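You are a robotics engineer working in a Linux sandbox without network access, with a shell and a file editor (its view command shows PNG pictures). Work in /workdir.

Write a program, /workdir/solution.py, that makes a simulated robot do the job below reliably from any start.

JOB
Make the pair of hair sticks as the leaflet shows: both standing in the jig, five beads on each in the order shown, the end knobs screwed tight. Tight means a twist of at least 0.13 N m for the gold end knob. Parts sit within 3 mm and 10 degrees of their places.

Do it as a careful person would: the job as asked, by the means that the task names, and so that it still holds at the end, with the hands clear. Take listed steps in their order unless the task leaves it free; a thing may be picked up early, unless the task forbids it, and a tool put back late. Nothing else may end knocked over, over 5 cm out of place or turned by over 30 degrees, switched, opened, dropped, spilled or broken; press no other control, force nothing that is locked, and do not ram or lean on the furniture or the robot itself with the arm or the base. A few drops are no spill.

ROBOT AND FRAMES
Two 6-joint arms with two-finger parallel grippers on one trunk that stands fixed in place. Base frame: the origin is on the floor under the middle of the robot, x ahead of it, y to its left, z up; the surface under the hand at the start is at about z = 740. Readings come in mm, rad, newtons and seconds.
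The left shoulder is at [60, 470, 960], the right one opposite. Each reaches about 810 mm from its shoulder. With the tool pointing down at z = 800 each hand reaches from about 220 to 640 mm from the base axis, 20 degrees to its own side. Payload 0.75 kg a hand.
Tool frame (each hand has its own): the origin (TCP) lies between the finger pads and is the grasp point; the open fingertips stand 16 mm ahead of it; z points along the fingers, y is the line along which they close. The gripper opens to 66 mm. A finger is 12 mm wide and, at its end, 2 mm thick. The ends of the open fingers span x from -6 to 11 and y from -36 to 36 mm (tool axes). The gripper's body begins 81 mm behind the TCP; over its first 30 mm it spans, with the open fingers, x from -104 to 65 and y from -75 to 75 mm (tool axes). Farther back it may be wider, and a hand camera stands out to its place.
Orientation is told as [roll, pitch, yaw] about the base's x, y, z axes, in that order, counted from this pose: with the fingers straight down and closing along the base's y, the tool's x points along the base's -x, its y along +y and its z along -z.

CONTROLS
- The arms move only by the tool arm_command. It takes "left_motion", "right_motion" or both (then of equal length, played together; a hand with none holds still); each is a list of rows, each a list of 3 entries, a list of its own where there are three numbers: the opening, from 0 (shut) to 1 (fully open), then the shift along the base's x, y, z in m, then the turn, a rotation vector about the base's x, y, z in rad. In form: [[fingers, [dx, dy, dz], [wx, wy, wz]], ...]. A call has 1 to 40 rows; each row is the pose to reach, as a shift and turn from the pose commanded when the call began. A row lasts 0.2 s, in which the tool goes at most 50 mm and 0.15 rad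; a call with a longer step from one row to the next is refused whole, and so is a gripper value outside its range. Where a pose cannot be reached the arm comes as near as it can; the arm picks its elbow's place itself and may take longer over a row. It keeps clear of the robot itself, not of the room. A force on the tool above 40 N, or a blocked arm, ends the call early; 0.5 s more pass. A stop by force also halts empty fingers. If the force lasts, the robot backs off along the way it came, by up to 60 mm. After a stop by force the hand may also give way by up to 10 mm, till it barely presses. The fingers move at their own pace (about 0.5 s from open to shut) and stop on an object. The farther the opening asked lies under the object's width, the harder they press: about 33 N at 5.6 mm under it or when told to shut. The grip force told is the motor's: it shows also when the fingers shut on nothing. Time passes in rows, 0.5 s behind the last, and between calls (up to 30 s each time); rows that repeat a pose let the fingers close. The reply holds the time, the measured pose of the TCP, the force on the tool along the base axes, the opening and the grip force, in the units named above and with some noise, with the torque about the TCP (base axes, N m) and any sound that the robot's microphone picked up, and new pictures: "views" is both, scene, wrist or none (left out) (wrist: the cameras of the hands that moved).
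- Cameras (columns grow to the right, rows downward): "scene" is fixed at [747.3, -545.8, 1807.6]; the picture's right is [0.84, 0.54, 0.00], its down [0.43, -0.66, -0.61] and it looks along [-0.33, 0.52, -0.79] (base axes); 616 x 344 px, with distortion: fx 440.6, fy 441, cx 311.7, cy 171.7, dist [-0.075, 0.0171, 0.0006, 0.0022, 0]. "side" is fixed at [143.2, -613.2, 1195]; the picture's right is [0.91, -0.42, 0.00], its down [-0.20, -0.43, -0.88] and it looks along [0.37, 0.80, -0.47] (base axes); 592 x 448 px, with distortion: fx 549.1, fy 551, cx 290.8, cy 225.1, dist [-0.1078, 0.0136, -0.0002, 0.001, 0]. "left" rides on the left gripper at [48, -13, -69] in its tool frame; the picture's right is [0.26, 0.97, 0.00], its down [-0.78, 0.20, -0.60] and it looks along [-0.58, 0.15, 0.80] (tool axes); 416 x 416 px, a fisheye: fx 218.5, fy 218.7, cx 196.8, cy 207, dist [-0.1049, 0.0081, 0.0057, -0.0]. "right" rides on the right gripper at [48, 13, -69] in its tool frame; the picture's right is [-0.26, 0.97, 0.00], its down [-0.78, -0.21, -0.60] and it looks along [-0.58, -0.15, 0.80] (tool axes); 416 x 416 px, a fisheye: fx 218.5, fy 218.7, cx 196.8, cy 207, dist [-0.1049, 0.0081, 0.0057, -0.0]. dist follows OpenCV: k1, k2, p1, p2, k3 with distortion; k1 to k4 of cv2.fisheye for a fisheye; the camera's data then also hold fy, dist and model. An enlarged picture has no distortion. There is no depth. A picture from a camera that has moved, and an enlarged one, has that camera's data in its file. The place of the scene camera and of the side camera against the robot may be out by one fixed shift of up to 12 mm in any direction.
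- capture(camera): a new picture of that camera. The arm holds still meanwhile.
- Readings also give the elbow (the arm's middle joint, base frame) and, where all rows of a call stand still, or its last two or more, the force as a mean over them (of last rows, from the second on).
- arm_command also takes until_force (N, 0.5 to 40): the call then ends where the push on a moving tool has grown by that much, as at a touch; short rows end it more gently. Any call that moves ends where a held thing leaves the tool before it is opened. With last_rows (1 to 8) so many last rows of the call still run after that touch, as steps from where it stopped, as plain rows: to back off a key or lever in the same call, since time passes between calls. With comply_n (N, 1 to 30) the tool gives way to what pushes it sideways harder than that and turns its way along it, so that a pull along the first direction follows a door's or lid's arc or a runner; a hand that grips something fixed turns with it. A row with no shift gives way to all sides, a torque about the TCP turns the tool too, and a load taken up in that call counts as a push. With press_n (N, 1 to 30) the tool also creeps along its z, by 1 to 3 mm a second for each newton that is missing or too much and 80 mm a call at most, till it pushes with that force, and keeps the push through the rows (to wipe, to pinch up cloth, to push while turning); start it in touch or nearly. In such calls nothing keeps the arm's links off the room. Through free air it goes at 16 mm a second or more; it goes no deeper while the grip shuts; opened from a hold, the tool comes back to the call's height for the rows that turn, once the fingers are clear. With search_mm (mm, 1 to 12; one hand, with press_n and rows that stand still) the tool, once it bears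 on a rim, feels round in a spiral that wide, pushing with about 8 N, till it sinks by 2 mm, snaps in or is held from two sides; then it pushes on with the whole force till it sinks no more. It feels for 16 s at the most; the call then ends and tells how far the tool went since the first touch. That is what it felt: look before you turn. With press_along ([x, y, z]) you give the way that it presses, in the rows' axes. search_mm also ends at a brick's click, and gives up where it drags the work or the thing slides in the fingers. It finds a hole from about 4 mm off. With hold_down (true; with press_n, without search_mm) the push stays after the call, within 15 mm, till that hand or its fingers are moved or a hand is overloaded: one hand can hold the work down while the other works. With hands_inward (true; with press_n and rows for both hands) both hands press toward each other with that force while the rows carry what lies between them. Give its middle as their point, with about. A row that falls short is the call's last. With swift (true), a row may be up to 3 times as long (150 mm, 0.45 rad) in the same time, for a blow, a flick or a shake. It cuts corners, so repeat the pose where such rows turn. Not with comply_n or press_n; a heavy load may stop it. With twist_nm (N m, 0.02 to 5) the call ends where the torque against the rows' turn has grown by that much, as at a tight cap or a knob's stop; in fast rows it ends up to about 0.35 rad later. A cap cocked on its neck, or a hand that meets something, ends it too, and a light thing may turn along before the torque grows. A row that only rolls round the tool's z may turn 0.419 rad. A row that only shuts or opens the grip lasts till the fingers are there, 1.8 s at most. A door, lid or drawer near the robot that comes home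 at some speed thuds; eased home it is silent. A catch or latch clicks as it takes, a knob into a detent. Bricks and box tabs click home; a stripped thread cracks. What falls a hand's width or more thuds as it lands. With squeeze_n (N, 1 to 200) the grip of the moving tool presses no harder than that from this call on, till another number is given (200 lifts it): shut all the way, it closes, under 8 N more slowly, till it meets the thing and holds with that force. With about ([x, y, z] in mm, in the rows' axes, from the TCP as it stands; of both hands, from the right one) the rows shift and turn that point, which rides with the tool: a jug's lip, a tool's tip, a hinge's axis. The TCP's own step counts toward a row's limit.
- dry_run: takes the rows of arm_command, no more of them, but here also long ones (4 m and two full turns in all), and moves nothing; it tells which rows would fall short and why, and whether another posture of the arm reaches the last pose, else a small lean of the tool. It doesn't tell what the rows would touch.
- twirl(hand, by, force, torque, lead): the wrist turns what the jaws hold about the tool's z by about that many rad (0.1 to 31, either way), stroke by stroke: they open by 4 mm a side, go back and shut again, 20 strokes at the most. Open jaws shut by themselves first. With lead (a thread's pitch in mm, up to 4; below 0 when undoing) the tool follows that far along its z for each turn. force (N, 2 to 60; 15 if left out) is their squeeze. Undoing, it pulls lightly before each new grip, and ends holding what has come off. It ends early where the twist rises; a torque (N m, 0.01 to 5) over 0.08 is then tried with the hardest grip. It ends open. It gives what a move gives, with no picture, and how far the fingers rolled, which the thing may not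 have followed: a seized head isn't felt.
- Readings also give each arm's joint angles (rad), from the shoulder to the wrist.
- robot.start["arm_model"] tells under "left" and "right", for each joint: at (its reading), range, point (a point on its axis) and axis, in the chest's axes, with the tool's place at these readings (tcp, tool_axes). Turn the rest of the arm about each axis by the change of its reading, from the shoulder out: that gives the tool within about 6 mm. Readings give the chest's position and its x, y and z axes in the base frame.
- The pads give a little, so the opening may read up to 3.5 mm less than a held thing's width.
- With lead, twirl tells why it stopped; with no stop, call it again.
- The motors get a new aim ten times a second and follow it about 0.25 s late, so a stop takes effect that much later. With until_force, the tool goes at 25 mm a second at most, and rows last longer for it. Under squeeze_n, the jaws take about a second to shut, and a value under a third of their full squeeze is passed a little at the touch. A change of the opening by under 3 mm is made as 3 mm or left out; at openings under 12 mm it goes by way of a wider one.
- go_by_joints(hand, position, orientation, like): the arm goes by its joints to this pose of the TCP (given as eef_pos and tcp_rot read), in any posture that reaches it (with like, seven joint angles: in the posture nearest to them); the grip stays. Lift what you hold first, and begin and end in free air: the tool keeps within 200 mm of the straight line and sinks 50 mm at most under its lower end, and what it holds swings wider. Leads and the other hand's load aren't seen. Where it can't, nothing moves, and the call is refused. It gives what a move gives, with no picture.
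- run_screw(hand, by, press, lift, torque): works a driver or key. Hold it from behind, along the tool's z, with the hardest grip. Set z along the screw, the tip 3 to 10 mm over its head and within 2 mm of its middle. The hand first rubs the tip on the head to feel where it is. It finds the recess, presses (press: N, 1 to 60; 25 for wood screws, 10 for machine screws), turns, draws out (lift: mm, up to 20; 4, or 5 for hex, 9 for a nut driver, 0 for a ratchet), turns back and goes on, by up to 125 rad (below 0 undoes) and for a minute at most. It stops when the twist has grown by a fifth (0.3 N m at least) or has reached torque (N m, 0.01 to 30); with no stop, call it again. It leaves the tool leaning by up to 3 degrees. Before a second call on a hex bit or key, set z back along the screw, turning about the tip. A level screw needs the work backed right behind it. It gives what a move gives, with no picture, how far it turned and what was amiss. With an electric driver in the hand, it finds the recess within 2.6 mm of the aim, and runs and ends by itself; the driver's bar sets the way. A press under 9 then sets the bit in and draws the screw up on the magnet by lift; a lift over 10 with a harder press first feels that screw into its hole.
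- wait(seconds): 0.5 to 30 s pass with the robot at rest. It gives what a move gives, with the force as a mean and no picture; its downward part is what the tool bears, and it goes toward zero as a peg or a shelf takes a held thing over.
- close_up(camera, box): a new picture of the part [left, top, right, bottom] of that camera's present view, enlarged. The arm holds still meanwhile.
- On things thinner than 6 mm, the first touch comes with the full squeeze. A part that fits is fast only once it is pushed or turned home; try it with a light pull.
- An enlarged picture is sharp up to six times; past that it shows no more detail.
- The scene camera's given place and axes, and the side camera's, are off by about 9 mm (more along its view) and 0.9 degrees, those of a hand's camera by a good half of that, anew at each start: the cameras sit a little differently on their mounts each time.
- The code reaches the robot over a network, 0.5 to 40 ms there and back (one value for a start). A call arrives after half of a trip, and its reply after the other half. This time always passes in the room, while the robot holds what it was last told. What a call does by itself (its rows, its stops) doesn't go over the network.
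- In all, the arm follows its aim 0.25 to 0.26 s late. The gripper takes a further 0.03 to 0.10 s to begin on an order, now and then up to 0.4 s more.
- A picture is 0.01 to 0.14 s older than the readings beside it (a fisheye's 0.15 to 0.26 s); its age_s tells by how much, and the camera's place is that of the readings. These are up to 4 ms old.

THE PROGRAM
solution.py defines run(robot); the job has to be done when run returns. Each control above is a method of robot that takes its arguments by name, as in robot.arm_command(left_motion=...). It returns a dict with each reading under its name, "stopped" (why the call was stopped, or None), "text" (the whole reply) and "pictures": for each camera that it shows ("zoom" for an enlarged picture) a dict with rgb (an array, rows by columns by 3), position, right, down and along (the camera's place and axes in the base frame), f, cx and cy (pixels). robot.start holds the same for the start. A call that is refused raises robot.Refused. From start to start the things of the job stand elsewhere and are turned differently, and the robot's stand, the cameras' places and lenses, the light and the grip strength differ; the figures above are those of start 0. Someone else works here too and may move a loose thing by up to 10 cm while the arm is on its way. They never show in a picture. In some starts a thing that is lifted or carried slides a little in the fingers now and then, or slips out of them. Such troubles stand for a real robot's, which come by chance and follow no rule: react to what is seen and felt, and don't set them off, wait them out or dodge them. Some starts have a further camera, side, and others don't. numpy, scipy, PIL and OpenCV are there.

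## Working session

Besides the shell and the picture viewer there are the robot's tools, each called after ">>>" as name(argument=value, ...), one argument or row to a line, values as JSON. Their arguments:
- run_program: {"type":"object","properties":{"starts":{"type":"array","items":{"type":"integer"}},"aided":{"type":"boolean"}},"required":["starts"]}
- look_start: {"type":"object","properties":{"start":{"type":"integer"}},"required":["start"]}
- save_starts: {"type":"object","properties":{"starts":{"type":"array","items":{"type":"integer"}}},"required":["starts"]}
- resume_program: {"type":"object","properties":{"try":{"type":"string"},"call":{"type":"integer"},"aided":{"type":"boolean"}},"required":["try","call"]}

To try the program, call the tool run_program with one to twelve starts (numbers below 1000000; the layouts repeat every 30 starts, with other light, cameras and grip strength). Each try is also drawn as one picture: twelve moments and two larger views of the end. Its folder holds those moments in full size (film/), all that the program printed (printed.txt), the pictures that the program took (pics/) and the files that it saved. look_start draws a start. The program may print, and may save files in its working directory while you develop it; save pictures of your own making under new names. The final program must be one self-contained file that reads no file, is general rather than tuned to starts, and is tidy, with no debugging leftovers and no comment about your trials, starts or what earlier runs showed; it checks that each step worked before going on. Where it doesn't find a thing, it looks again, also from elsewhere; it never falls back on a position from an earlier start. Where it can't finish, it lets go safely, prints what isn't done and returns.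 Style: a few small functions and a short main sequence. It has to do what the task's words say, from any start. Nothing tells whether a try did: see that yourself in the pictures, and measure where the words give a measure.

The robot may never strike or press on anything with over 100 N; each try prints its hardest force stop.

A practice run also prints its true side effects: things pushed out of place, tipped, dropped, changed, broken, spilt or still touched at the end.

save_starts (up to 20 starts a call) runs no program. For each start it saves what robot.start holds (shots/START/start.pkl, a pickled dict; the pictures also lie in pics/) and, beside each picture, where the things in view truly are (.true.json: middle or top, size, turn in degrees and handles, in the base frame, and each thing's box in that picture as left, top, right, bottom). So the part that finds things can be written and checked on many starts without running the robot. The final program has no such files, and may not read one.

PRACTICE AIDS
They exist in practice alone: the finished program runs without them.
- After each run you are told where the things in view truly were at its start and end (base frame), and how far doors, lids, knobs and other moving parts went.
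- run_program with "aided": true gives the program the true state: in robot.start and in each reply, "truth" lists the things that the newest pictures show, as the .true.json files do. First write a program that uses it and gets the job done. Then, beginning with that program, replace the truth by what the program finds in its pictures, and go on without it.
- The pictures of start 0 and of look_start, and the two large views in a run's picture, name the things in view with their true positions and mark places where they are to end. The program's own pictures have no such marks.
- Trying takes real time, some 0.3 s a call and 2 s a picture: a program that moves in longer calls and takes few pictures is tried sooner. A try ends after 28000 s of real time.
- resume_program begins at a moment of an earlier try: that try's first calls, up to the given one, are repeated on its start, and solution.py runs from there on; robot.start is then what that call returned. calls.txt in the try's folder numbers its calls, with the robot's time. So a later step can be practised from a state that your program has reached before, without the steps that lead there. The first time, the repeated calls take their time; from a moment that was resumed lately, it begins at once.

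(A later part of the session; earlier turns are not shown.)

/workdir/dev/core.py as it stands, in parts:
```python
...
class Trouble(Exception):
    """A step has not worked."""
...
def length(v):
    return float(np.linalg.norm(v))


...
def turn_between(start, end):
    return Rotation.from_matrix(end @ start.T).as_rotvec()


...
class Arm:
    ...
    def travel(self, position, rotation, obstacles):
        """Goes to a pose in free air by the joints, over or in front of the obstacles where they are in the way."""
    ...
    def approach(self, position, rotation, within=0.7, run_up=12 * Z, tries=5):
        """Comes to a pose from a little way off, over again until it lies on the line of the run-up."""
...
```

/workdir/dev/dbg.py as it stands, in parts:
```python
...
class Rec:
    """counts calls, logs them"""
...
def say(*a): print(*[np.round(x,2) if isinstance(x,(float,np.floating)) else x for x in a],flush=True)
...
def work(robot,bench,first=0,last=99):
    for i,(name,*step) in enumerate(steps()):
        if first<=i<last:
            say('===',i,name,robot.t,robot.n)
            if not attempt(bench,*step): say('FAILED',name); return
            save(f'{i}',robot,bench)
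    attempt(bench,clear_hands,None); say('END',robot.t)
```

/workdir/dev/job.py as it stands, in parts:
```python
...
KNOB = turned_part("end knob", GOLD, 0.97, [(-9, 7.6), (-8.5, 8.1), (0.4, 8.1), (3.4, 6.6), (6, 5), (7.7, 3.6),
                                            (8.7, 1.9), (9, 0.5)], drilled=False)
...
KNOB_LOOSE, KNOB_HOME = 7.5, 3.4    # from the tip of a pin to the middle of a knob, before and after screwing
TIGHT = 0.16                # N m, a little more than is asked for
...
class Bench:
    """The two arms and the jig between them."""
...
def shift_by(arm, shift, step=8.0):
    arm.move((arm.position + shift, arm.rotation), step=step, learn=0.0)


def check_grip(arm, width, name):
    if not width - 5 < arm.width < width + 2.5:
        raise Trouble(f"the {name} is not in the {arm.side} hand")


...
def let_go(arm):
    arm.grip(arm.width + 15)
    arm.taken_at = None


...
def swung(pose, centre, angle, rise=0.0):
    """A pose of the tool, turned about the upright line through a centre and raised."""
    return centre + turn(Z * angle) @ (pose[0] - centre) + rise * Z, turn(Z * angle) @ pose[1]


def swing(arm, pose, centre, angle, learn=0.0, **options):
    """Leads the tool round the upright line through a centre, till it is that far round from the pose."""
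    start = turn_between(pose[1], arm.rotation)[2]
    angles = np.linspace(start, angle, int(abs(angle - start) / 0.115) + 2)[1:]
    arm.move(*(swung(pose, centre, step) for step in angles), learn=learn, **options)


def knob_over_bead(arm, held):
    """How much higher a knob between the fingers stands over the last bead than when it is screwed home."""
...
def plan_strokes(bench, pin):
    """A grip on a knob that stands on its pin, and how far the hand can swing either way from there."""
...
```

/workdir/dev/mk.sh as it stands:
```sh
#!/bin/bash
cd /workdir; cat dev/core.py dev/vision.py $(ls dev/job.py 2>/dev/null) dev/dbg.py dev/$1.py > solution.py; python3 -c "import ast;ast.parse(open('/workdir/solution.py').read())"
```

```bash
cd /workdir; sed -n 1,420p dev/job.py
```

```text
# ---------------------------------------------------------------- the things

Kind = namedtuple("Kind", "name hue height width waist body hole")


def turned_part(name, hue, scale, profile, drilled=True):
    """A bead or knob, from its (height over its middle, radius) pairs; its outline is smaller by the scale."""
    profile = np.array(profile + [(-height, radius) for height, radius in profile] * drilled, float)
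    top, radius = profile.max(axis=0)
    waist = profile[profile[:, 1] == radius, 0].mean()
    return Kind(name, hue, 2 * top, 2 * radius, waist, [lathe(scale * profile)],
                [lathe([(scale * top - 0.4, 2.5)])] * drilled)


GOLD, WOOD = -1.3, -1.05
BARREL = [(0, 9), (4.2, 8.7), (6.4, 7.3), (7, 6.3)]
BEADS = [turned_part("gold spacer", GOLD, 0.98, [(3.9, 7.5), (4.5, 7.0)]),
         turned_part("pink bead", 0.55, 1.01, BARREL),
         turned_part("white bead", None, 0.975, [(2.8, 10), (6.2, 8.3), (8, 6.4)]),
         turned_part("teal bead", 3.12, 0.98, [(3.8, 9), (7, 6.2)]),
         turned_part("purple bead", 1.05, 1.0, [(4.2, 8), (5.5, 7.0)])]
KNOB = turned_part("end knob", GOLD, 0.97, [(-9, 7.6), (-8.5, 8.1), (0.4, 8.1), (3.4, 6.6), (6, 5), (7.7, 3.6),
                                            (8.7, 1.9), (9, 0.5)], drilled=False)
LOOKALIKES = [[BEADS[0], KNOB, turned_part("orange bead", -0.95, 1.01, BARREL)], [BEADS[1], BEADS[4]]]

POINT, COLLAR_TOP, PIN_TIP = -120.6, 2.5, 73.4      # along a stick, from the middle of its collar
STICK = [slab([(-2.5, 4.2, 10.5), (-93, 4.2, 10.5), (POINT + 0.8, 2.5, 3.4), (POINT, 1.5, 2.4)]),
         lathe([(-2.5, 6.1), (-1.5, 7.1), (COLLAR_TOP, 7.1)]), lathe([(COLLAR_TOP, 1.8), (65.6, 1.8)], 16),
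         lathe([(65.6, 2), (70.6, 2), (PIN_TIP - 0.3, 0.8)], 16)]
SLOT = [slab([(0, 5.9, 11.8)])]
JIG_TOP, SLOT_PITCH = TABLE + 79, 80.0
SEATED = 45.1               # from a slot to the collar of a stick that stands in it
KNOB_LOOSE, KNOB_HOME = 7.5, 3.4    # from the tip of a pin to the middle of a knob, before and after screwing
TIGHT = 0.16                # N m, a little more than is asked for
UPRIGHT = np.eye(3)
HOVER = 45.0                # over a grip
LEANS = 0.3, 0.45, 0.15, 0.6, 0.75, -0.3


def along(pose, height):
    return pose[0] + height * pose[1][:, 2]


def lying(heading):
    """Axes with z level along the heading and x upright."""
    return np.column_stack([-Z, np.cross(level(heading), -Z), level(heading)])


def tilt_of(pose):
    return float(np.arccos(np.clip(pose[1][2, 2], -1, 1)))


class Bench:
    """The two arms and the jig between them."""

    def __init__(self, robot):
        self.left, self.right = Arm(robot, "left"), Arm(robot, "right")
        self.slots = np.zeros((0, 3))
        self.last_seen = {}         # where each kind of thing was, while it is on its way

    @property
    def jig(self):
        return self.slots.mean(axis=0)

    @property
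    def obstacles(self):
        """Balls (x, y, z, radius) that take in the jig and whatever may stand in it."""
        sticks = [(*slot[:2], z, 10) for slot in self.slots for z in np.arange(JIG_TOP, JIG_TOP + 125, 12)]
        block = [(slot[0] + x, slot[1] + y, z, 12) for slot in self.slots for x in (-10, 10)
                 for y in np.linspace(-10, 34, 4) * np.sign(self.jig[1] - slot[1]) for z in np.arange(JIG_TOP - 10, TABLE, -15)]
        return np.reshape(sticks + block, (-1, 4))

    def tip(self, pin):
        return self.slots[pin] + (SEATED + PIN_TIP) * Z

    def use(self, arm):
        """Clears the way for one arm by parking the other."""
        self.park(self.right if arm is self.left else self.left)
        return arm

    def park(self, arm):
        if length(arm.position - stations(arm)[0][0]) > 30:
            arm.travel(*stations(arm)[0], self.obstacles)

    def arms_for(self, place):
        """Both arms, the nearer first."""
        return sorted((self.left, self.right), key=lambda arm: length(place - arm.shoulder))


# ---------------------------------------------------------------- finding things

def look_at(bench, arm, place, aside=0.0):
    """A picture with the place well clear of the fingers, from above all that stands on the table."""
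    arm.opening = FULL_OPENING
    for lean in np.arange(0.0, 1.0, 0.1):
        rotation = attitude(arm.heading_to(place), lean)
        ray = turn(rotation[:, 0] * aside) @ rotation @ (-0.15, 0, 1)
        position = place + ray * (TABLE + 310 - place[2]) / ray[2] - rotation @ arm.mount[0]
        joints = arm.posture(position, rotation)
        if joints is not None and arm.clearance(joints, FULL_OPENING, bench.obstacles) > 15:
            bench.use(arm).travel(position, rotation, bench.obstacles)
            return arm.look()
    raise Trouble(f"the {arm.side} arm cannot look at {np.round(place)}")


def search(bench, first):
    """Arms and their pictures: of the likeliest place, and then of the rest of the table."""
    grid = [np.array([x, y, TABLE]) for x in (300, 480) for y in range(-400, 401, 160)]
    for place in [np.r_[first[:2], TABLE], *sorted(grid, key=lambda place: length(place - first))]:
        arm = bench.arms_for(place)[0]
        try:
            yield arm, look_at(bench, arm, place)
        except Trouble:
            continue


def slot_pairs(view):
    """Pairs of dark marks on wood that lie as the jig's slots do, the right one first."""
    marks = [place for place, colour, ground in spots(view, JIG_TOP, 4.0, 0.25)
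             if colour[0] < ground[0] and has_hue(ground, WOOD, 0.5)]
    return [np.array([a, b]) for a, b in itertools.permutations(marks, 2) if length(b - a - SLOT_PITCH * Y) < 9]


def sight_slot(arm, slot, reach):
    """Finds a slot in an enlarged picture; returns the view and the pixel."""
    view = arm.look_closely(slot, reach + 9)
    (place, _), share = fit_outline(view, SLOT, (slot, UPRIGHT), reach, np.array([reach, reach, 3.0]))
    note('slot', view, SLOT, (place, UPRIGHT), share)
    if share < 0.6:
        raise Trouble("a slot of the jig is not where it should be")
    return view, view.project(place)


def measure_slots(bench, arm, guesses):
    """Both slots, as one arm reckons them from two sides."""
    sights = []
    for aside in (-0.22, 0.22):
        look_at(bench, arm, guesses.mean(axis=0), aside)
        sights.append([sight_slot(arm, guess, 22.0) for guess in guesses])
    slots = np.array([triangulate(pair) for pair in zip(*sights)])
    if length(slots[1] - slots[0] - SLOT_PITCH * Y) > 8 or abs(slots[0, 2] - JIG_TOP) > 25:
        raise Trouble("these are not the slots of the jig")
    return slots


def find_jig(bench):
    """Finds the slots, and makes both arms agree on where they are."""
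    for _, view in search(bench, np.array([450.0, 120.0, TABLE])):
        for guesses in slot_pairs(view)[:3]:
            try:
                slots = measure_slots(bench, bench.left, guesses)
                rise = (JIG_TOP - slots[:, 2].mean()) * Z
                bench.left.displace(rise)
                bench.slots = slots + rise
                bench.right.displace(np.mean(bench.slots - measure_slots(bench, bench.right, bench.slots), axis=0))
                return
            except Trouble:
                bench.slots = np.zeros((0, 3))
    raise Trouble("the jig is not to be seen")


def stick_sightings(view):
    """Poses of what looks like a lying stick, a dark shaft with a bright pin, the likeliest first."""
    height, headings = TABLE + 24, np.arange(90) * np.pi / 45
    plan = plan_of(view, height)
    dark, silver = -plan[..., 0] / 0.3, (plan[..., 2] + 0.6 * plan[..., 0]) / 0.2

    def ridge(layer, heading, start, end):
        proud = np.clip(layer - np.maximum(*(shifted(layer, s * level(heading + np.pi / 2)) for s in (-9, 9))), 0, 1)
        return np.mean([shifted(proud, step * level(heading)) for step in np.linspace(start, end, 12)], axis=0)

    scores = np.array([ridge(dark, h, -112, -4) * (ridge(silver, h, 4, 70) - ridge(dark, h, 4, 70)) for h in headings])
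    return [(MAP[at] + height * Z, lying(headings[scores[:, at[0], at[1]].argmax()]))
            for at in peaks(scores.max(axis=0), 0.25)]


def sight_stick(arm, pose, height, reach=6.0):
    """Finds one place on a stick in an enlarged picture; returns the view and the pixel."""
    view = arm.look_closely(along(pose, height), reach + 8)
    (place, _), share = fit_outline(view, [part - height * Z for part in STICK], (along(pose, height), pose[1]),
                                    reach, reach, within=9.0, tries=12)
    note('stick', view, STICK, (place - height * pose[1][:, 2], pose[1]), share)
    if share < 0.4:
        raise Trouble("the stick is not where it should be")
    return view, view.project(place)


def measure_stick(arm, pose, reach=6.0):
    """A stick's pose from the directions in which its point, its collar and the tip of its pin are seen."""
    heights = POINT, 0.0, PIN_TIP
    sights = [sight_stick(arm, pose, height, reach) for height in heights]

    def placed(values):
        return pose[0] + values[:3], turn(values[3:]) @ pose[1]

    def misfit(values):
        return np.hstack([np.cross(along(placed(values), height) - view.origin, view.rays(pixel))
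                          for height, (view, pixel) in zip(heights, sights)] + [values[:3] / 50, values[3:] / 100])

    return placed(least_squares(misfit, np.zeros(6)).x)


def find_stick(bench):
    for arm, view in search(bench, bench.jig + 220 * Y):
        for guess in stick_sightings(view)[:3]:
            try:
                return measure_stick(arm, guess, 12.0)
            except Trouble:
                continue
    raise Trouble("no loose stick is to be seen")


def fit_part(view, kind, pose, reach, spread, tilt=0.0):
    """The pose of a bead or knob in a picture, and how well its outline and colour fit."""
    pose, share = fit_outline(view, kind.body, pose, reach, spread, tilt, tint=tint_of(kind.hue), marks=kind.hole)
    colour = colour_at(view, pose[0], kind.width / 2)
    share -= spill(view, [pose[0] + kind.body[0] @ pose[1].T], colour)
    return pose, share * has_hue(colour, kind.hue, 0.3)


def fit_loose(view, kind, place, reach, axes):
    """The best fit of a bead or knob that rests on the ground, of those that begin with these axes."""
    fits = []
    for ground, guess in axes:
        middle = view.at_height(view.project(place), ground - (kind.body[0] @ guess[2]).min())
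        tilt = np.array([guess[2, 2], guess[2, 2], 1]) * length(guess[2, :2]) / 2
        pose, share = fit_part(view, kind, (middle, guess), reach, np.array([reach, reach, 4.0]), tilt)
        lowest = pose[0][2] + (kind.body[0] @ pose[1][2]).min()
        fits.append((pose, share - max(0.0, abs(lowest - TABLE - 3) - 8) / 20))
    return max(fits, key=lambda fit: fit[1])


def identify(arm, kind, place):
    """The pose of a bead or knob near a place, if nothing else explains a close picture better."""
    view = arm.look_closely(place, 24)
    kinds = next((group for group in LOOKALIKES if any(other is kind for other in group)), [kind])
    fits = [fit_loose(view, other, place, 10.0, [(TABLE + rise, UPRIGHT) for rise in (1, 7)]) for other in kinds]
    if 0.2 < max(share for _, share in fits) < 0.82:
        fallen = [(TABLE + 3, turn(level(heading) * tilt)) for tilt in (0.5, np.pi / 2) for heading in np.arange(8) * np.pi / 4]
        place = max(fits, key=lambda fit: fit[1])[0][0]
        others = [fit_loose(view, other, place, 4.0, fallen) for other in kinds]
        fits = [new if new[1] > old[1] + 0.07 and tilt_of(new[0]) > 0.25 else old for old, new in zip(fits, others)]
    (pose, share), best = max(zip(fits, kinds), key=lambda pair: pair[0][1])
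    note(best.name, view, best.body, pose, share)
    say('seen', best.name, pose[0], round(tilt_of(pose), 2), np.array([s for _, s in fits]))
    if best is not kind or share < 0.65:
        raise Trouble(f"the {kind.name} is not where it was thought to be")
    return pose


def loose_parts(bench, view):
    """(place, colour) of whatever is as small as a bead and lies in front of the leaflet."""
    return [(place, colour) for place, colour, ground in spots(view, TABLE + 11, 8.5)
            if place[0] < bench.jig[0] + 150 and (has_hue(ground, WOOD, 0.5) or has_hue(ground, None, 0.4))
            and ground[0] > 4.2 and (length(colour[1:]) > length(ground[1:]) + 0.1 or colour[0] > ground[0] + 0.1)]


def inspect(bench, arm, kind, pose, rotation, obstacles):
    """Hovers over a bead or knob, ready to grip; returns its pose as seen from there."""
    bench.use(arm).opening = kind.width + 14
    bench.last_seen[kind.name] = pose[0]
    arm.travel(grasp_of(kind, pose, rotation)[0] + HOVER * Z, rotation, obstacles)
    return identify(arm, kind, pose[0])


def likely_places(arm, view, kind, parts):
    """Where enlarged pictures show something like a bead or knob of this kind, the likeliest first."""
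    fits = []
    for place, colour in parts:
        if has_hue(colour, kind.hue, 0.4) and length(place - view.origin) < 430:
            close = arm.look_closely(place, 20)
            fits.append(fit_loose(close, kind, place, 6.0, [(TABLE + 4, UPRIGHT)]))
            note('far ' + kind.name, close, kind.body, *fits[-1])
    return [pose[0] for pose, share in sorted(fits, key=lambda fit: -fit[1]) if share > 0.3]


def find_part(bench, kind, near):
    """The pose of a loose bead or knob, and the obstacles round it."""
    wrong = []
    for looker, view in search(bench, near):
        parts = loose_parts(bench, view)
        for place in likely_places(looker, view, kind, parts):
            obstacles = np.vstack([bench.obstacles] + [(*other, 9) for other, _ in parts if length(other - place) > 14])
            try:
                if all(length(place - other) > 12 for other in wrong):
                    arm, rotation = plan_hover(bench, kind, place, obstacles)
                    return inspect(bench, arm, kind, (place, UPRIGHT), rotation, obstacles), obstacles
            except Trouble as trouble:
                say(trouble)
                wrong.append(place)
    raise Trouble(f"no loose {kind.name} is to be seen")


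# ---------------------------------------------------------------- handling

def in_tool(arm, pose):
    return (pose[0] - arm.position) @ arm.rotation, arm.rotation.T @ pose[1]


def in_base(arm, held):
    return arm.position + arm.rotation @ held[0], arm.rotation @ held[1]


def carrying(held, place, rotation):
    """The tool's pose that puts a held thing's middle at a place."""
    return place - rotation @ held[0], rotation


def shift_by(arm, shift, step=8.0):
    arm.move((arm.position + shift, arm.rotation), step=step, learn=0.0)


def check_grip(arm, width, name):
    if not width - 5 < arm.width < width + 2.5:
        raise Trouble(f"the {name} is not in the {arm.side} hand")


def pinch(arm, width, name, lift):
    """Shuts the fingers on a thing and lifts it."""
    arm.grip(0)
    arm.taken_at = *arm.pose, lift
    check_grip(arm, width, name)
    shift_by(arm, 35 * Z)


def set_down(arm, position, rotation):
    """Lowers the hand till what it holds bears on the ground, lets go and rises."""
    arm.approach(position + 5 * Z, rotation, within=2.0)
    arm.move((position - 3.5 * Z, rotation), step=2.5, learn=0.0)
    say('put', arm.position - position, arm.force)
    arm.move((np.r_[position[:2], arm.position[2]], rotation), learn=0.0)
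    let_go(arm)
    shift_by(arm, HOVER * Z)


def let_go(arm):
    arm.grip(arm.width + 15)
    arm.taken_at = None


def nudges(rotation):
    """Small level shifts to try in turn where something does not go in at once."""
    ahead = unit(np.cross(rotation[:, 1], Z))
    return [1.3 * (forward * ahead + sideways * rotation[:, 1])
            for forward, sideways in ((0, 0), (1, 0), (-1, 0), (0, 1), (0, -1), (2, 0), (-2, 0))]


def ease_in(arm, position, rotation, depth):
    """Lowers a held thing from just over an opening; where it meets the rim, tries again a little aside."""
    for nudge in nudges(rotation):
        over = position + nudge
        arm.approach(over + 4 * Z, rotation)
        arm.move((over - depth * Z, rotation), step=3.0, learn=0.0)
        say('ease', nudge, arm.position - over + depth * Z, arm.force, arm.width)
        if arm.position[2] < over[2] - depth + 4.5:
            return over
    raise Trouble("it does not go in")


def leans_over(arm, tip, swing=0.0):
    """The leans at which the hand has some play over a pin, and can swing round it that far."""
    return [lean for lean in (0.3, 0.45, 0.6)
            if all(arm.reaches(tip + rise * Z, attitude(arm.heading_to(tip) + angle, lean), 14.0)
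                   for rise, angle in ((65, 0.0), (25, swing)))]


def look_down_on(bench, pin, place):
    """A close picture of a place on a standing stick, taken with the empty hand over its pin."""
    arm, tip = bench.use(bench.left), bench.tip(pin)
    if length(arm.position - tip - 45 * Z) > 15:
        arm.opening = 32.0
        arm.travel(tip + 45 * Z, attitude(arm.heading_to(tip), leans_over(arm, tip)[0]), bench.obstacles)
    return arm.look_closely(place, 20)


# ---------------------------------------------------------------- sticks

def stick_in_hand(arm, held):
    check_grip(arm, 10.5, "stick")
    return in_tool(arm, measure_stick(arm, in_base(arm, held)))


def take_stick(bench):
    """Takes a lying stick by the edges of its shaft; returns its pose in the tool."""
    pose, arm = find_stick(bench), bench.use(bench.left)

    def grasp(rise):
        place = along(pose, -28)
        return np.r_[place[:2], max(place[2] + 2, TABLE + 19) + rise], attitude(heading_of(pose[1][:, 2]), -0.45)

    arm.opening = 30.0
    arm.travel(*grasp(60), bench.obstacles)
    arm.move(grasp(28))
    pose = measure_stick(arm, pose, 10.0)
    arm.approach(*grasp(0))
    held = in_tool(arm, pose)
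    pinch(arm, 10.5, "stick", 165.0)
    return stick_in_hand(arm, held)


def gauge_slot(bench, slot):
    """A slot as the left arm reckons it in the posture in which it inserts a stick."""
    arm, sights = bench.use(bench.left), []
    arm.opening = FULL_OPENING
    for sideways in (30, -30):
        arm.travel(slot + (-45, sideways, 75), attitude(0, 1.12), bench.obstacles)
        sights.append(sight_slot(arm, slot, 7.0))
    return triangulate(sights)


def insert_stick(bench, pin):
    arm, slot = bench.left, gauge_slot(bench, bench.slots[pin])
    say('slot', slot, slot - bench.slots[pin])
    held = take_stick(bench)

    def point_at(rise):
        return carrying(held, slot + (rise - POINT) * Z, held[1].T)
```

```bash
cd /workdir; sed -n 420,790p dev/job.py; cat dev/dbg.py; cat dev/e27.py
```

```text
    shift_by(arm, 130 * Z, step=20.0)
    arm.travel(point_at(40)[0] - 70 * X, point_at(40)[1], bench.obstacles)
    for rise in (30, 10):
        arm.move(point_at(rise))
        held = stick_in_hand(arm, held)
    view, pixel = sight_slot(arm, slot, 5.0)
    slot = view.at_height(pixel, slot[2])
    say('slot', slot, 'held', held[0], held[1][:, 2])
    position, rotation = point_at(0)
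    over = ease_in(arm, position, rotation, 10.0)
    arm.move((over - 68 * Z, rotation), step=4.0, learn=0.0)
    say('down', arm.position - over, arm.force)
    let_go(arm)
    shift_by(arm, 20 * Z - 45 * X)
    shift_by(arm, 60 * Z - 15 * X, step=20.0)
    if not stick_is_in(bench, pin):
        raise Trouble("the stick does not stand in its slot")


def stick_is_in(bench, pin):
    tip = bench.tip(pin)
    view = look_down_on(bench, pin, tip)
    (place, _), share = fit_outline(view, [part - PIN_TIP * Z for part in STICK], (tip, UPRIGHT), 6.0, 6.0,
                                    within=14.0, tries=12)
    note('in', view, STICK, (place - PIN_TIP * Z, UPRIGHT), share)
    say('in slot', place - tip, round(share, 2))
    return share > 0.65 and length(place - tip) < 6.5


# ---------------------------------------------------------------- beads

def lean_of(rotation):
    return float(np.arcsin(-rotation[2, 0]))


def grasp_of(kind, pose, rotation):
    """The tool's pose that grips a bead or knob by its waist, with the fingertips just off the ground."""
    lean, across = lean_of(rotation), 4 * np.sin(lean_of(rotation))
    rise = kind.waist * pose[1][2, 2] - (kind.body[0] @ pose[1][2]).min()
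    ahead = FINGERTIP - (rise - 1.8 - 6 * abs(np.sin(lean)) + across * np.sin(lean)) / np.cos(lean)
    return along(pose, kind.waist) - rotation @ (across, 0, ahead), rotation


def best_attitude(arm, poses, opening, obstacles):
    """Of some poses of the tool, the first that leaves the most room; None if none is reached with room enough."""
    best, most = None, 2.0
    for position, rotation in poses:
        postures = [arm.posture(position + rise * Z, rotation) for rise in (0, HOVER)]
        if all(joints is not None for joints in postures):
            room = min(10.0, *(arm.clearance(joints, opening, obstacles) for joints in postures))
            if room > most + 1:
                best, most = rotation, room
            if most >= 9:
                break
    return best


def attitudes(arm, place, leans):
    return [attitude(arm.heading_to(place) + swing * side, lean)
            for swing in np.arange(0, 2.8, 0.3) for lean in leans for side in (1, -1)]


def plan_grasp(arm, kind, pose, rotations, obstacles):
    return best_attitude(arm, [grasp_of(kind, pose, rotation) for rotation in rotations], kind.width + 14, obstacles)


def plan_hover(bench, kind, place, obstacles):
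    for arm in bench.arms_for(place):
        rotation = plan_grasp(arm, kind, (place + 8 * Z, UPRIGHT), attitudes(arm, place, LEANS), obstacles)
        if rotation is not None:
            return arm, rotation
    raise Trouble(f"there is no room over the {kind.name}")


def part_in_hand(arm, kind, held):
    """Looks how a bead or knob sits between the fingers; a picture tells only half of how far off it is."""
    check_grip(arm, kind.width, kind.name)
    guess = in_base(arm, held)
    view = arm.look_closely(guess[0], 18)
    (place, axes), share = fit_outline(view, kind.body, guess, 4.0, 1.5, 0.05, marks=kind.hole)
    note('held', view, kind.body, (place, axes), share)
    if share < 0.55:
        raise Trouble(f"the {kind.name} has shifted in the {arm.side} hand")
    ray = unit(place - view.origin)
    place = place + 0.5 * ray * ((guess[0] - place) @ ray)
    say('held', held[0], in_tool(arm, (place, axes))[0], axes[:, 2], round(share, 2), arm.width)
    return in_tool(arm, (place, axes))


def take_part(bench, arm, kind, pose, rotation, obstacles):
    """Grips a bead or knob and lifts it; returns its pose in the tool."""
    pose = inspect(bench, arm, kind, pose, rotation, obstacles)
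    arm.move((grasp_of(kind, pose, rotation)[0] + 14 * Z, rotation), step=8.0)
    view = arm.look_closely(pose[0], 18)
    pose, share = fit_part(view, kind, pose, 4.0, 3.0)
    note('near', view, kind.body, pose, share)
    say('near', pose[0], round(share, 2))
    if share < 0.5:
        raise Trouble(f"the {kind.name} is no longer where it was")
    arm.approach(*grasp_of(kind, pose, rotation), within=0.9)
    held = in_tool(arm, pose)
    say('at', arm.position - grasp_of(kind, pose, rotation)[0], held[0])
    pinch(arm, kind.width, kind.name, HOVER)
    held = held[0] * (1, 0, 1), held[1]
    part_in_hand(arm, kind, held)
    return held


def bare_places(bench):
    """Places in front of the jig where the table is bare, the handiest first."""
    handiest = np.r_[bench.jig[:2], TABLE] - (120, 20, 0)
    plan = plan_of(look_at(bench, bench.left, handiest), TABLE)
    wood = np.median(plan[np.linalg.norm(MAP[..., :2] - handiest[:2], axis=-1) < 60], axis=0)
    other = np.float32(np.linalg.norm((mean_around(plan, 4.0) - wood) * (0.4, 1, 1), axis=-1) > 0.13)
    places = MAP[::8, ::8][mean_around(other, 40.0)[::8, ::8] < 0.002] + TABLE * Z
    return sorted(places[places[:, 0] < bench.jig[0] - 80], key=lambda place: length(place - handiest))[:80]


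def moves(arm, kind, pose):
    """Ways to move a bead or knob: the attitudes to take it in, and the turn that rights it as far as can be."""
    if tilt_of(pose) < 0.15:
        yield from ((attitudes(arm, pose[0], [lean]), UPRIGHT) for lean in LEANS)
        return
    tops = [pose[1][:, 2] * way for way in (1, -1) if way > 0 or kind.hole]
    for residue in (0.0, 0.3):
        for top, way, lean in itertools.product(tops, (-1, 1), (0.3, 0.0, 0.5, -0.3, 0.75, -0.6)):
            swing = way * max(0.0, np.arccos(top[2]) - residue)
            if -0.62 < lean + swing < 0.76:
                rotation = attitude(heading_of(way * top), lean)
                yield [rotation], turn(-rotation[:, 1] * swing)
    yield [attitude(heading_of(way * tops[0]), lean) for lean in (0.0, 0.3, -0.3) for way in (1, -1)], UPRIGHT


def plan_move(bench, kind, pose, obstacles, places, leans):
    """An arm, its attitude for taking a bead or knob, and where and how it sets it down for the left hand."""
    for arm in bench.arms_for(pose[0]):
        for rotations, righting in moves(arm, kind, pose):
            taking = plan_grasp(arm, kind, pose, rotations, obstacles)
            for place in places if taking is not None else ():
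                goal = place + kind.height / 2 * Z, UPRIGHT
                settings = attitudes(arm, place, [lean_of(righting @ taking)])
                if abs((righting @ pose[1])[2, 2]) < 0.5:
                    settings.sort(key=lambda setting: (setting @ taking.T @ pose[1][:, 2]) @ (place - arm.shoulder))
                setting = plan_grasp(arm, kind, goal, settings, obstacles)
                if setting is not None and plan_grasp(
                        bench.left, kind, goal, attitudes(bench.left, place, leans), obstacles) is not None:
                    return arm, taking, setting, place
    raise Trouble(f"there is no room to move the {kind.name}")


def bring(bench, kind, pose, obstacles, places, leans):
    """Stands a bead or knob where the left hand can take it at one of these leans; returns its pose there."""
    arm, taking, setting, place = plan_move(bench, kind, pose, obstacles, places, leans)
    held = take_part(bench, arm, kind, pose, taking, obstacles)
    middle = place - (kind.body[0] @ (setting @ held[1])[2]).min() * Z
    arm.travel(*carrying(held, middle + HOVER * Z, setting), obstacles)
    check_grip(arm, kind.width, kind.name)
    set_down(arm, *carrying(held, middle, setting))
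    return identify(arm, kind, middle)


def fetch(bench, kind, near, leans):
    """Gets a bead or knob upright into the left hand, at one of these leans; returns its pose in the tool."""
    places = bare_places(bench)
    pose, obstacles = find_part(bench, kind, bench.last_seen.get(kind.name, near))
    for _ in range(4):
        rotation = plan_grasp(bench.left, kind, pose, attitudes(bench.left, pose[0], leans), obstacles)
        if rotation is not None and tilt_of(pose) < 0.15:
            return take_part(bench, bench.left, kind, pose, rotation, obstacles)
        pose = bring(bench, kind, pose, obstacles, places, leans)
    raise Trouble(f"the {kind.name} will not stand where the left hand can take it")


def line_up(bench, kind, held, pin):
    """Brings a held bead or knob over a pin, and measures anew where that is."""
    arm, tip, sights = bench.left, bench.tip(pin), []
    rotation = turn(Z * wrapped(arm.heading_to(tip) - heading_of(arm.rotation[:, 1]) + np.pi / 2)) @ arm.rotation
    for sideways in (22, -22, 0):
        position = carrying(held, tip + (kind.height / 2 + 22) * Z, rotation)[0] + sideways * rotation[:, 1]
        arm.move((position, rotation), step=10.0) if sights else arm.travel(position + 12 * Z, rotation, bench.obstacles)
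        sights.append(sight_stick(arm, (tip - PIN_TIP * Z, UPRIGHT), PIN_TIP))
    bench.slots[pin] += triangulate(sights) - tip
    say('tip', bench.tip(pin), bench.tip(pin) - tip, [round(length(np.cross(bench.tip(pin) - v.origin, v.rays(p))), 2) for v, p in sights])
    return rotation


def on_tip(bench, kind, held, pin, rotation):
    """The tool's pose that stands a held bead or knob upright on the tip of a pin."""
    held = part_in_hand(bench.left, kind, held)
    return carrying(held, bench.tip(pin) + kind.height / 2 * Z, aligning(rotation @ held[1][:, 2], Z) @ rotation)


def bead_place(bench, pin, index):
    stack = sum(bead.height for bead in BEADS[:index]) + BEADS[index].height / 2
    return bench.tip(pin) + (COLLAR_TOP - PIN_TIP + stack) * Z


def thread_bead(bench, pin, index):
    arm, kind = bench.left, BEADS[index]
    held = fetch(bench, kind, bench.jig - (40, 240, 0), leans_over(arm, bench.tip(pin)))
    position, rotation = on_tip(bench, kind, held, pin, line_up(bench, kind, held, pin))
    over = ease_in(arm, position, rotation, 11.0)
    way = bench.tip(pin)[2] + kind.height / 2 - bead_place(bench, pin, index)[2]
    arm.move((over - min(way - 2, 45) * Z, rotation), step=5.0, learn=0.0)
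    say('down', arm.position - over, arm.force, arm.width)
    let_go(arm)
    arm.move((over + 25 * Z, rotation), step=8.0, learn=0.0)
    if not bead_is_on(bench, pin, index):
        raise Trouble(f"the {kind.name} is not on its pin")


def stands_at(bench, pin, kind, place):
    """Whether a bead or knob of this kind is seen uppermost at a place on a pin."""
    view = look_down_on(bench, pin, place)
    pose, share = fit_outline(view, kind.body, (place, UPRIGHT), 4.0, np.array([1.0, 1.0, 3.0]), marks=kind.hole, tries=6)
    colour = colour_at(view, place, kind.width / 2)
    note('on ' + kind.name, view, kind.body, pose, share)
    say('on pin', pose[0] - place, round(share, 2), colour)
    return share > 0.5 and length(pose[0] - place) < 5 and has_hue(colour, kind.hue, 0.55)


def bead_is_on(bench, pin, index):
    return stands_at(bench, pin, BEADS[index], bead_place(bench, pin, index))


# ---------------------------------------------------------------- knobs

def swung(pose, centre, angle, rise=0.0):
    """A pose of the tool, turned about the upright line through a centre and raised."""
    return centre + turn(Z * angle) @ (pose[0] - centre) + rise * Z, turn(Z * angle) @ pose[1]


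def swing(arm, pose, centre, angle, learn=0.0, **options):
    """Leads the tool round the upright line through a centre, till it is that far round from the pose."""
    start = turn_between(pose[1], arm.rotation)[2]
    angles = np.linspace(start, angle, int(abs(angle - start) / 0.115) + 2)[1:]
    arm.move(*(swung(pose, centre, step) for step in angles), learn=learn, **options)


def knob_over_bead(arm, held):
    """How much higher a knob between the fingers stands over the last bead than when it is screwed home."""
    kind, knob = BEADS[-1], in_base(arm, part_in_hand(arm, KNOB, held))[0]
    place = knob - (KNOB_HOME + PIN_TIP - COLLAR_TOP - sum(bead.height for bead in BEADS) + kind.height / 2) * Z
    view = arm.look_closely(place - 5 * Z, 22)
    pose, share = fit_outline(view, kind.body, (place - 5 * Z, UPRIGHT), 10.0, np.array([0.5, 0.5, 6.0]),
                              tint=tint_of(kind.hue), tries=3)
    note('under', view, kind.body, pose, share)
    say('gap', place - pose[0], round(share, 2))
    return place[2] - pose[0][2] if share > 0.3 else np.inf


def start_knob(bench, pin):
    """Sets a knob on a pin and gives it a first turn; it has caught when a light pull lifts the stick too."""
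    arm = bench.left
    held = fetch(bench, KNOB, bench.jig + (70, 220, 0), leans_over(arm, bench.tip(pin), 0.8))
    rotation, tip = line_up(bench, KNOB, held, pin), bench.tip(pin)
    for nudge in nudges(rotation)[:5]:
        position, axes = on_tip(bench, KNOB, held, pin, rotation)
        pressing = position + nudge - 5.5 * Z, axes
        arm.approach(position + nudge + 4 * Z, axes, within=0.5)
        arm.move(pressing, step=2.0, learn=0.0)
        say('press', arm.position - position)
        swing(arm, pressing, tip + nudge, -0.8)
        arm.move(swung(pressing, tip + nudge, -0.8, 13.0), step=3.0, learn=0.0)
        if knob_over_bead(arm, held) < 11:
            arm.move(swung(pressing, tip + nudge, -0.8, 1.5), step=3.0, learn=0.0)
            return let_go(arm)
        arm.move(swung(pressing, tip + nudge, 0.0, 25.0))
    raise Trouble("the end knob does not catch on the thread")


def knob_is_on(bench, pin):
    return stands_at(bench, pin, KNOB, bench.tip(pin) + KNOB_LOOSE * Z)


def plan_strokes(bench, pin):
    """A grip on a knob that stands on its pin, and how far the hand can swing either way from there."""
    arm, tip = bench.left, bench.tip(pin)
    grip = grasp_of(KNOB, (tip + KNOB_HOME * Z, UPRIGHT), attitude(arm.heading_to(tip), leans_over(arm, tip, 0.8)[0]))
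    others = bench.obstacles[np.linalg.norm(bench.obstacles[:, :2] - tip[:2], axis=1) > 20]
    for reach in np.arange(1.4, 0.3, -0.1):
        postures = [arm.posture(*swung(grip, tip, angle, 5.0)) for angle in np.linspace(-reach, reach, 9)]
        if all(joints is not None and arm.clearance(joints, 32.0, others) > 10 for joints in postures):
            return grip, reach
    raise Trouble("there is no room to turn the end knob")


def tighten_knob(bench, pin):
    """Turns a knob stroke by stroke, till the twist has stopped three strokes on end."""
    arm, tip, stops = bench.left, bench.tip(pin), 0
    grip, reach = plan_strokes(bench, pin)
    arm.opening = 30.0
    arm.travel(grip[0] + 35 * Z, grip[1], bench.obstacles)
    arm.approach(*grip)
    for _ in range(int(30 / reach)):
        swing(arm, grip, tip, reach, learn=0.4)
        miss = arm.position - swung(grip, tip, reach)[0]
        arm.grip(0)
        check_grip(arm, KNOB.width, KNOB.name)
        swing(arm, grip, tip, -reach, twist_nm=TIGHT)
        say('stroke', miss, arm.width, round(turn_between(grip[1], arm.rotation)[2], 2), arm.reply['left_ft_torque'][2], arm.reply['stopped'])
        stops = stops + 1 if arm.reply["stopped"] else 0
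        if stops == 3:
            break
        let_go(arm)
    swing(arm, grip, tip, turn_between(grip[1], arm.rotation)[2] + 0.1)
    rise = knob_over_bead(arm, ((tip + KNOB_HOME * Z - grip[0]) @ grip[1], grip[1].T))
    let_go(arm)
    shift_by(arm, 35 * Z)
    if stops < 3 or rise > 3.8:
        raise Trouble("the end knob is not tight")


# ---------------------------------------------------------------- the job

def calibrate(bench):
    bench.park(bench.right)
    for arm in (bench.left, bench.right):
        say('matches', fit_offsets(arm, survey(arm)), arm.offsets * 1000)
        arm.move(stations(arm)[0])


def recover(bench):
    """Draws the hands away from the sticks, and puts back whatever they still hold."""
    for arm in (bench.left, bench.right):
        if arm.taken_at is None and arm.opening == 0:
            let_go(arm)
        if any(length((arm.position - slot)[:2]) < 25 and arm.position[2] < JIG_TOP + 150 for slot in bench.slots):
            shift_by(arm, (JIG_TOP + 160 - arm.position[2]) * Z)
        if arm.taken_at is not None and arm.width > 4:
            position, rotation, lift = arm.taken_at
            arm.travel(position + lift * Z, rotation, bench.obstacles)
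            set_down(arm, position, rotation)
        elif arm.taken_at is not None:
            let_go(arm)


def attempt(bench, step, is_done, *details):
    """Does a step; where it goes wrong, looks how things stand and begins it afresh."""
    for tries in range(7):
        try:
            recover(bench)
            if not (tries and is_done and is_done(bench, *details)):
                step(bench, *details)
            bench.last_seen.clear()
            return True
        except Trouble as trouble:
            print(f"Trying again: {trouble}.")
    return False


def steps():
    """The steps in the leaflet's order: (what it is, how to do it, how to see that it is done, details)."""
    pins = list(enumerate(("right", "left")))
    yield "calibrating the arms", calibrate, None
    yield "finding the jig", find_jig, None
    for pin, side in pins:
        yield f"standing the {side} stick in the jig", insert_stick, stick_is_in, pin
    for (index, kind), (pin, side) in itertools.product(enumerate(BEADS), pins):
        yield f"threading the {side} {kind.name}", thread_bead, bead_is_on, pin, index
    for pin, side in pins:
        yield f"setting on the {side} end knob", start_knob, knob_is_on, pin
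        yield f"tightening the {side} end knob", tighten_knob, None, pin


def clear_hands(bench):
    for arm in (bench.left, bench.right):
        bench.park(arm)
import pickle, time
np.set_printoptions(precision=2, suppress=True, linewidth=200)
def truth(r,name): return [np.array(t['centre']) for t in r['truth'] if name in t['name']]
KEEP={}
def keep(name,obj):
    KEEP.setdefault(name,[]).append(obj)
def vd(v): return dict(picture=v.picture,tool=v.tool,mount=(v.to_tool(v.origin),v.tool[1].T@v.axes))
def dv(d): return View(d['picture'],d['tool'],d['mount'])
def dump(): pickle.dump(KEEP,open('K.pkl','wb'))
class FakeRobot:
    def __init__(s,start): s.start=start
def draw(view,parts,pose,im=None,k=2,col=(0,255,0)):
    if im is None: im=cv2.resize(view.rgb,None,fx=k,fy=k,interpolation=cv2.INTER_CUBIC)
    pts,n=outline(view,[pose[0]+p@pose[1].T for p in parts])
    for p in view.project(pts): cv2.circle(im,tuple(int(round(a)) for a in ((p+.5)*k-.5)*16),int(10*k),col,-1,cv2.LINE_AA,4)
    return im
def sheet(ims,cols,size=None,out='/workdir/tmp/m.png'):
    size=size or 1600//cols
    ims=[cv2.resize(i,(size,size),interpolation=cv2.INTER_AREA) for i in ims]
    ims+=[ims[0]*0]*(-len(ims)%cols)
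    cv2.imwrite(out,np.vstack([np.hstack(ims[i:i+cols]) for i in range(0,len(ims),cols)])[...,::-1])
def crop(im,c,h):
    return cv2.getRectSubPix(im,(int(2*h),int(2*h)),(float(c[0]),float(c[1])))
class Rec:
    """counts calls, logs them"""
    def __init__(s,robot,n=0,verbose=False):
        s.r=robot; s.n=n; s.t=0; s.start=robot.start; s.Refused=robot.Refused; s.verbose=verbose; s.log=open('log.txt','w'); s.last=robot.start
    def __getattr__(s,name):
        f=getattr(s.r,name)
        def g(**k):
            s.n+=1; r=f(**k); s.last=r; s.t=r.get('clock',s.t)
            s.log.write(f"--- {s.n} {name} { {a:(len(b) if 'motion' in a else b) for a,b in k.items()} }\n{r.get('text','')}\n"); s.log.flush()
            return r
        return g
import copy
def checkpoint(name,robot,arms,**more):
    st=[{k:v for k,v in a.__dict__.items() if k!='robot'} for a in arms]
    pickle.dump((robot.n,st,more),open(f'ck_{name}.pkl','wb'))
def restore(robot,path):
    n,st,more=pickle.load(open(path,'rb')); robot=Rec(robot,n); arms=[]
    for d in st:
        a=Arm.__new__(Arm); a.__dict__.update(d); a.robot=robot; arms.append(a)
    return robot,arms,more
def run(robot):
    try: main(robot)
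    finally: dump()
def snap(A,name,point=None,radius=25):
    v=A.look() if point is None else A.look_closely(point,radius)
    keep(name,vd(v)); return v
def fixed(robot,cam,name,box=None):
    r=robot.capture(camera=cam) if box is None else robot.close_up(camera=cam,box=box)
    keep(name,list(r['pictures'].values())[0]); return r
def note(name,view,parts,pose,share): keep('notes',(name,vd(view),parts,pose,share))
def say(*a): print(*[np.round(x,2) if isinstance(x,(float,np.floating)) else x for x in a],flush=True)
def notes_sheet(K,sel,cols=6,size=None):
    ims=[]
    for i in sel:
        name,v,parts,pose,share=K['notes'][i]; v=dv(v)
        try: im=draw(v,parts,pose,k=1)
        except Exception: im=v.rgb.copy()
        cv2.putText(im,f'{i} {name} {share:.2f}',(5,30),0,1,(255,255,0),2); ims.append(im)
    sheet(ims,cols,size)
def save(name,robot,bench,**more): checkpoint(name,robot,[bench.left,bench.right],slots=bench.slots,**more)
def resume(robot,path):
    robot,(L,R),more=restore(robot,'/workdir/runs/'+path); b=Bench.__new__(Bench); b.left,b.right=L,R; b.slots=more.get('slots',np.zeros((0,3)))
    for a in (L,R):
        if not hasattr(a,'shift'): a.shift=np.zeros(3)
        if not hasattr(a,'taken_at'): a.taken_at=None
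    b.last_seen={}
    return robot,b,more
def work(robot,bench,first=0,last=99):
    for i,(name,*step) in enumerate(steps()):
        if first<=i<last:
            say('===',i,name,robot.t,robot.n)
            if not attempt(bench,*step): say('FAILED',name); return
            save(f'{i}',robot,bench)
    attempt(bench,clear_hands,None); say('END',robot.t)
def rel(robot,arm,tip):
    v=snap(arm,'k',tip,22); tr=robot.last.get('truth',[])
    k=[t for t in tr if 'knob' in t['name'] and t['centre'][1]>100][0]; s=[t['yaw'] for t in tr if 'stick' in t['name'] and t['centre'][1]>100]
    return f"{k['yaw']:.0f}/{s[0]:.0f}={k['yaw']-s[0]:.0f}" if s else f'{k}'
def main(robot):
    r0=robot.start
    robot,b,more=resume(robot,'039_start0/ck_near.pkl')
    arm=b.left; tip=b.tip(1); arm.opening=30.; arm.take(r0); arm.aim=arm.aim_for(arm.joints,np.zeros(6))
    def G(lean,deeper=0): 
        g=grasp_of(KNOB,(tip+(KNOB_HOME-deeper)*Z,UPRIGHT),attitude(arm.heading_to(tip),lean)); arm.move(g); arm.approach(*g); return g
    grip=G(0.3); say(rel(robot,arm,tip))
    grip=G(0.6)
    for i in range(12):
        swing(arm,grip,tip,0.8,learn=0.4); arm.grip(0); swing(arm,grip,tip,-0.8 if i<2 else 0.2,twist_nm=0.08 if i<5 else 0.13)
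        st=bool(arm.reply['stopped']); a=turn_between(grip[1],arm.rotation)[2]; r=rel(robot,arm,tip); arm.grip(30)
        say(i,st,a,r,rel(robot,arm,tip))
```

```bash
cd /workdir; cp dev/job.py dev/job_v3.py; python3 - <<'EOF'
import re
s=open('dev/job.py').read()
a=s.index('def tighten_knob'); b=s.index('# ---------------------------------------------------------------- the job')
s=s[:a]+'''def grip_knob(arm, grip, tip, angle):
    swing(arm, grip, tip, angle, learn=0.4)
    miss = arm.position - swung(grip, tip, angle)[0]
    if length(miss) > 2:
        arm.approach(*swung(grip, tip, angle))
    arm.grip(0)
    say('grip', miss, arm.width)
    check_grip(arm, KNOB.width, KNOB.name)


def stroke(arm, grip, tip, reach, twist):
    """Turns a knob clockwise by twice the reach at most; tells whether the twist stopped the hand."""
    grip_knob(arm, grip, tip, reach)
    swing(arm, grip, tip, -reach, twist_nm=twist)
    stopped = bool(arm.reply["stopped"])
    say('stroke', twist, round(turn_between(grip[1], arm.rotation)[2], 2), arm.reply['left_ft_torque'][2], stopped)
    let_go(arm)
    return stopped


def tighten_knob(bench, pin):
    """Runs a knob down in long strokes, tightens it in short ones, and leaves its stick upright."""
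    arm, tip, firm = bench.left, bench.tip(pin), []
    grip, reach = plan_strokes(bench, pin)
    arm.opening = 30.0
    arm.travel(grip[0] + 35 * Z, grip[1], bench.obstacles)
    arm.approach(*grip)
    for _ in range(int(30 / reach) + 6):
        if stroke(arm, grip, tip, reach, SEATING):
            firm.append(stroke(arm, grip, tip, 0.35, TIGHT))
        if sum(firm) == 2 or len(firm) == 6:
            break
    for way in (1, -1):
        grip_knob(arm, grip, tip, way * min(reach, 0.8))
        rise = knob_over_bead(arm, ((tip + KNOB_HOME * Z - grip[0]) @ grip[1], grip[1].T))
        let_go(arm)
    shift_by(arm, 35 * Z)
    if not firm or rise > 3.8:
        raise Trouble("the end knob is not screwed home")
    if not any(firm):
        print("The fingers slipped on the seated end knob before they felt the full twist.")


'''+s[b:]
s=s.replace('TIGHT = 0.16                # N m, a little more than is asked for','SEATING, TIGHT = 0.08, 0.135        # N m: the twist that shows a knob to be seated, and that it is tightened with')
s=s.replace('''        except Trouble as trouble:
            print(f"Trying again: {trouble}.")''','''        except (Trouble, bench.left.robot.Refused, ValueError, cv2.error) as trouble:
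            oops()
            print(f"Trying again: {trouble}.")''')
open('dev/job.py','w').write(s)
d=open('dev/dbg.py').read()
d+='''
import traceback,sys
def oops():
    if not isinstance(sys.exc_info()[1],Trouble): traceback.print_exc(file=sys.stdout)
'''
open('dev/dbg.py','w').write(d)
EOF
cat > dev/w.py <<'EOF'
def main(robot):
    robot=Rec(robot); work(robot,Bench(robot))
EOF
dev/mk.sh w; df -h /workdir | tail -1; du -sh runs/037_start0 runs/037_start0/K.pkl runs; free -g | head -2
```

```text
/dev/vda        252G  2.5G   79G   3% /
28M	runs/037_start0
920M	runs
               total        used        free      shared  buff/cache   available
Mem:               3           0           3           0           0           3
```

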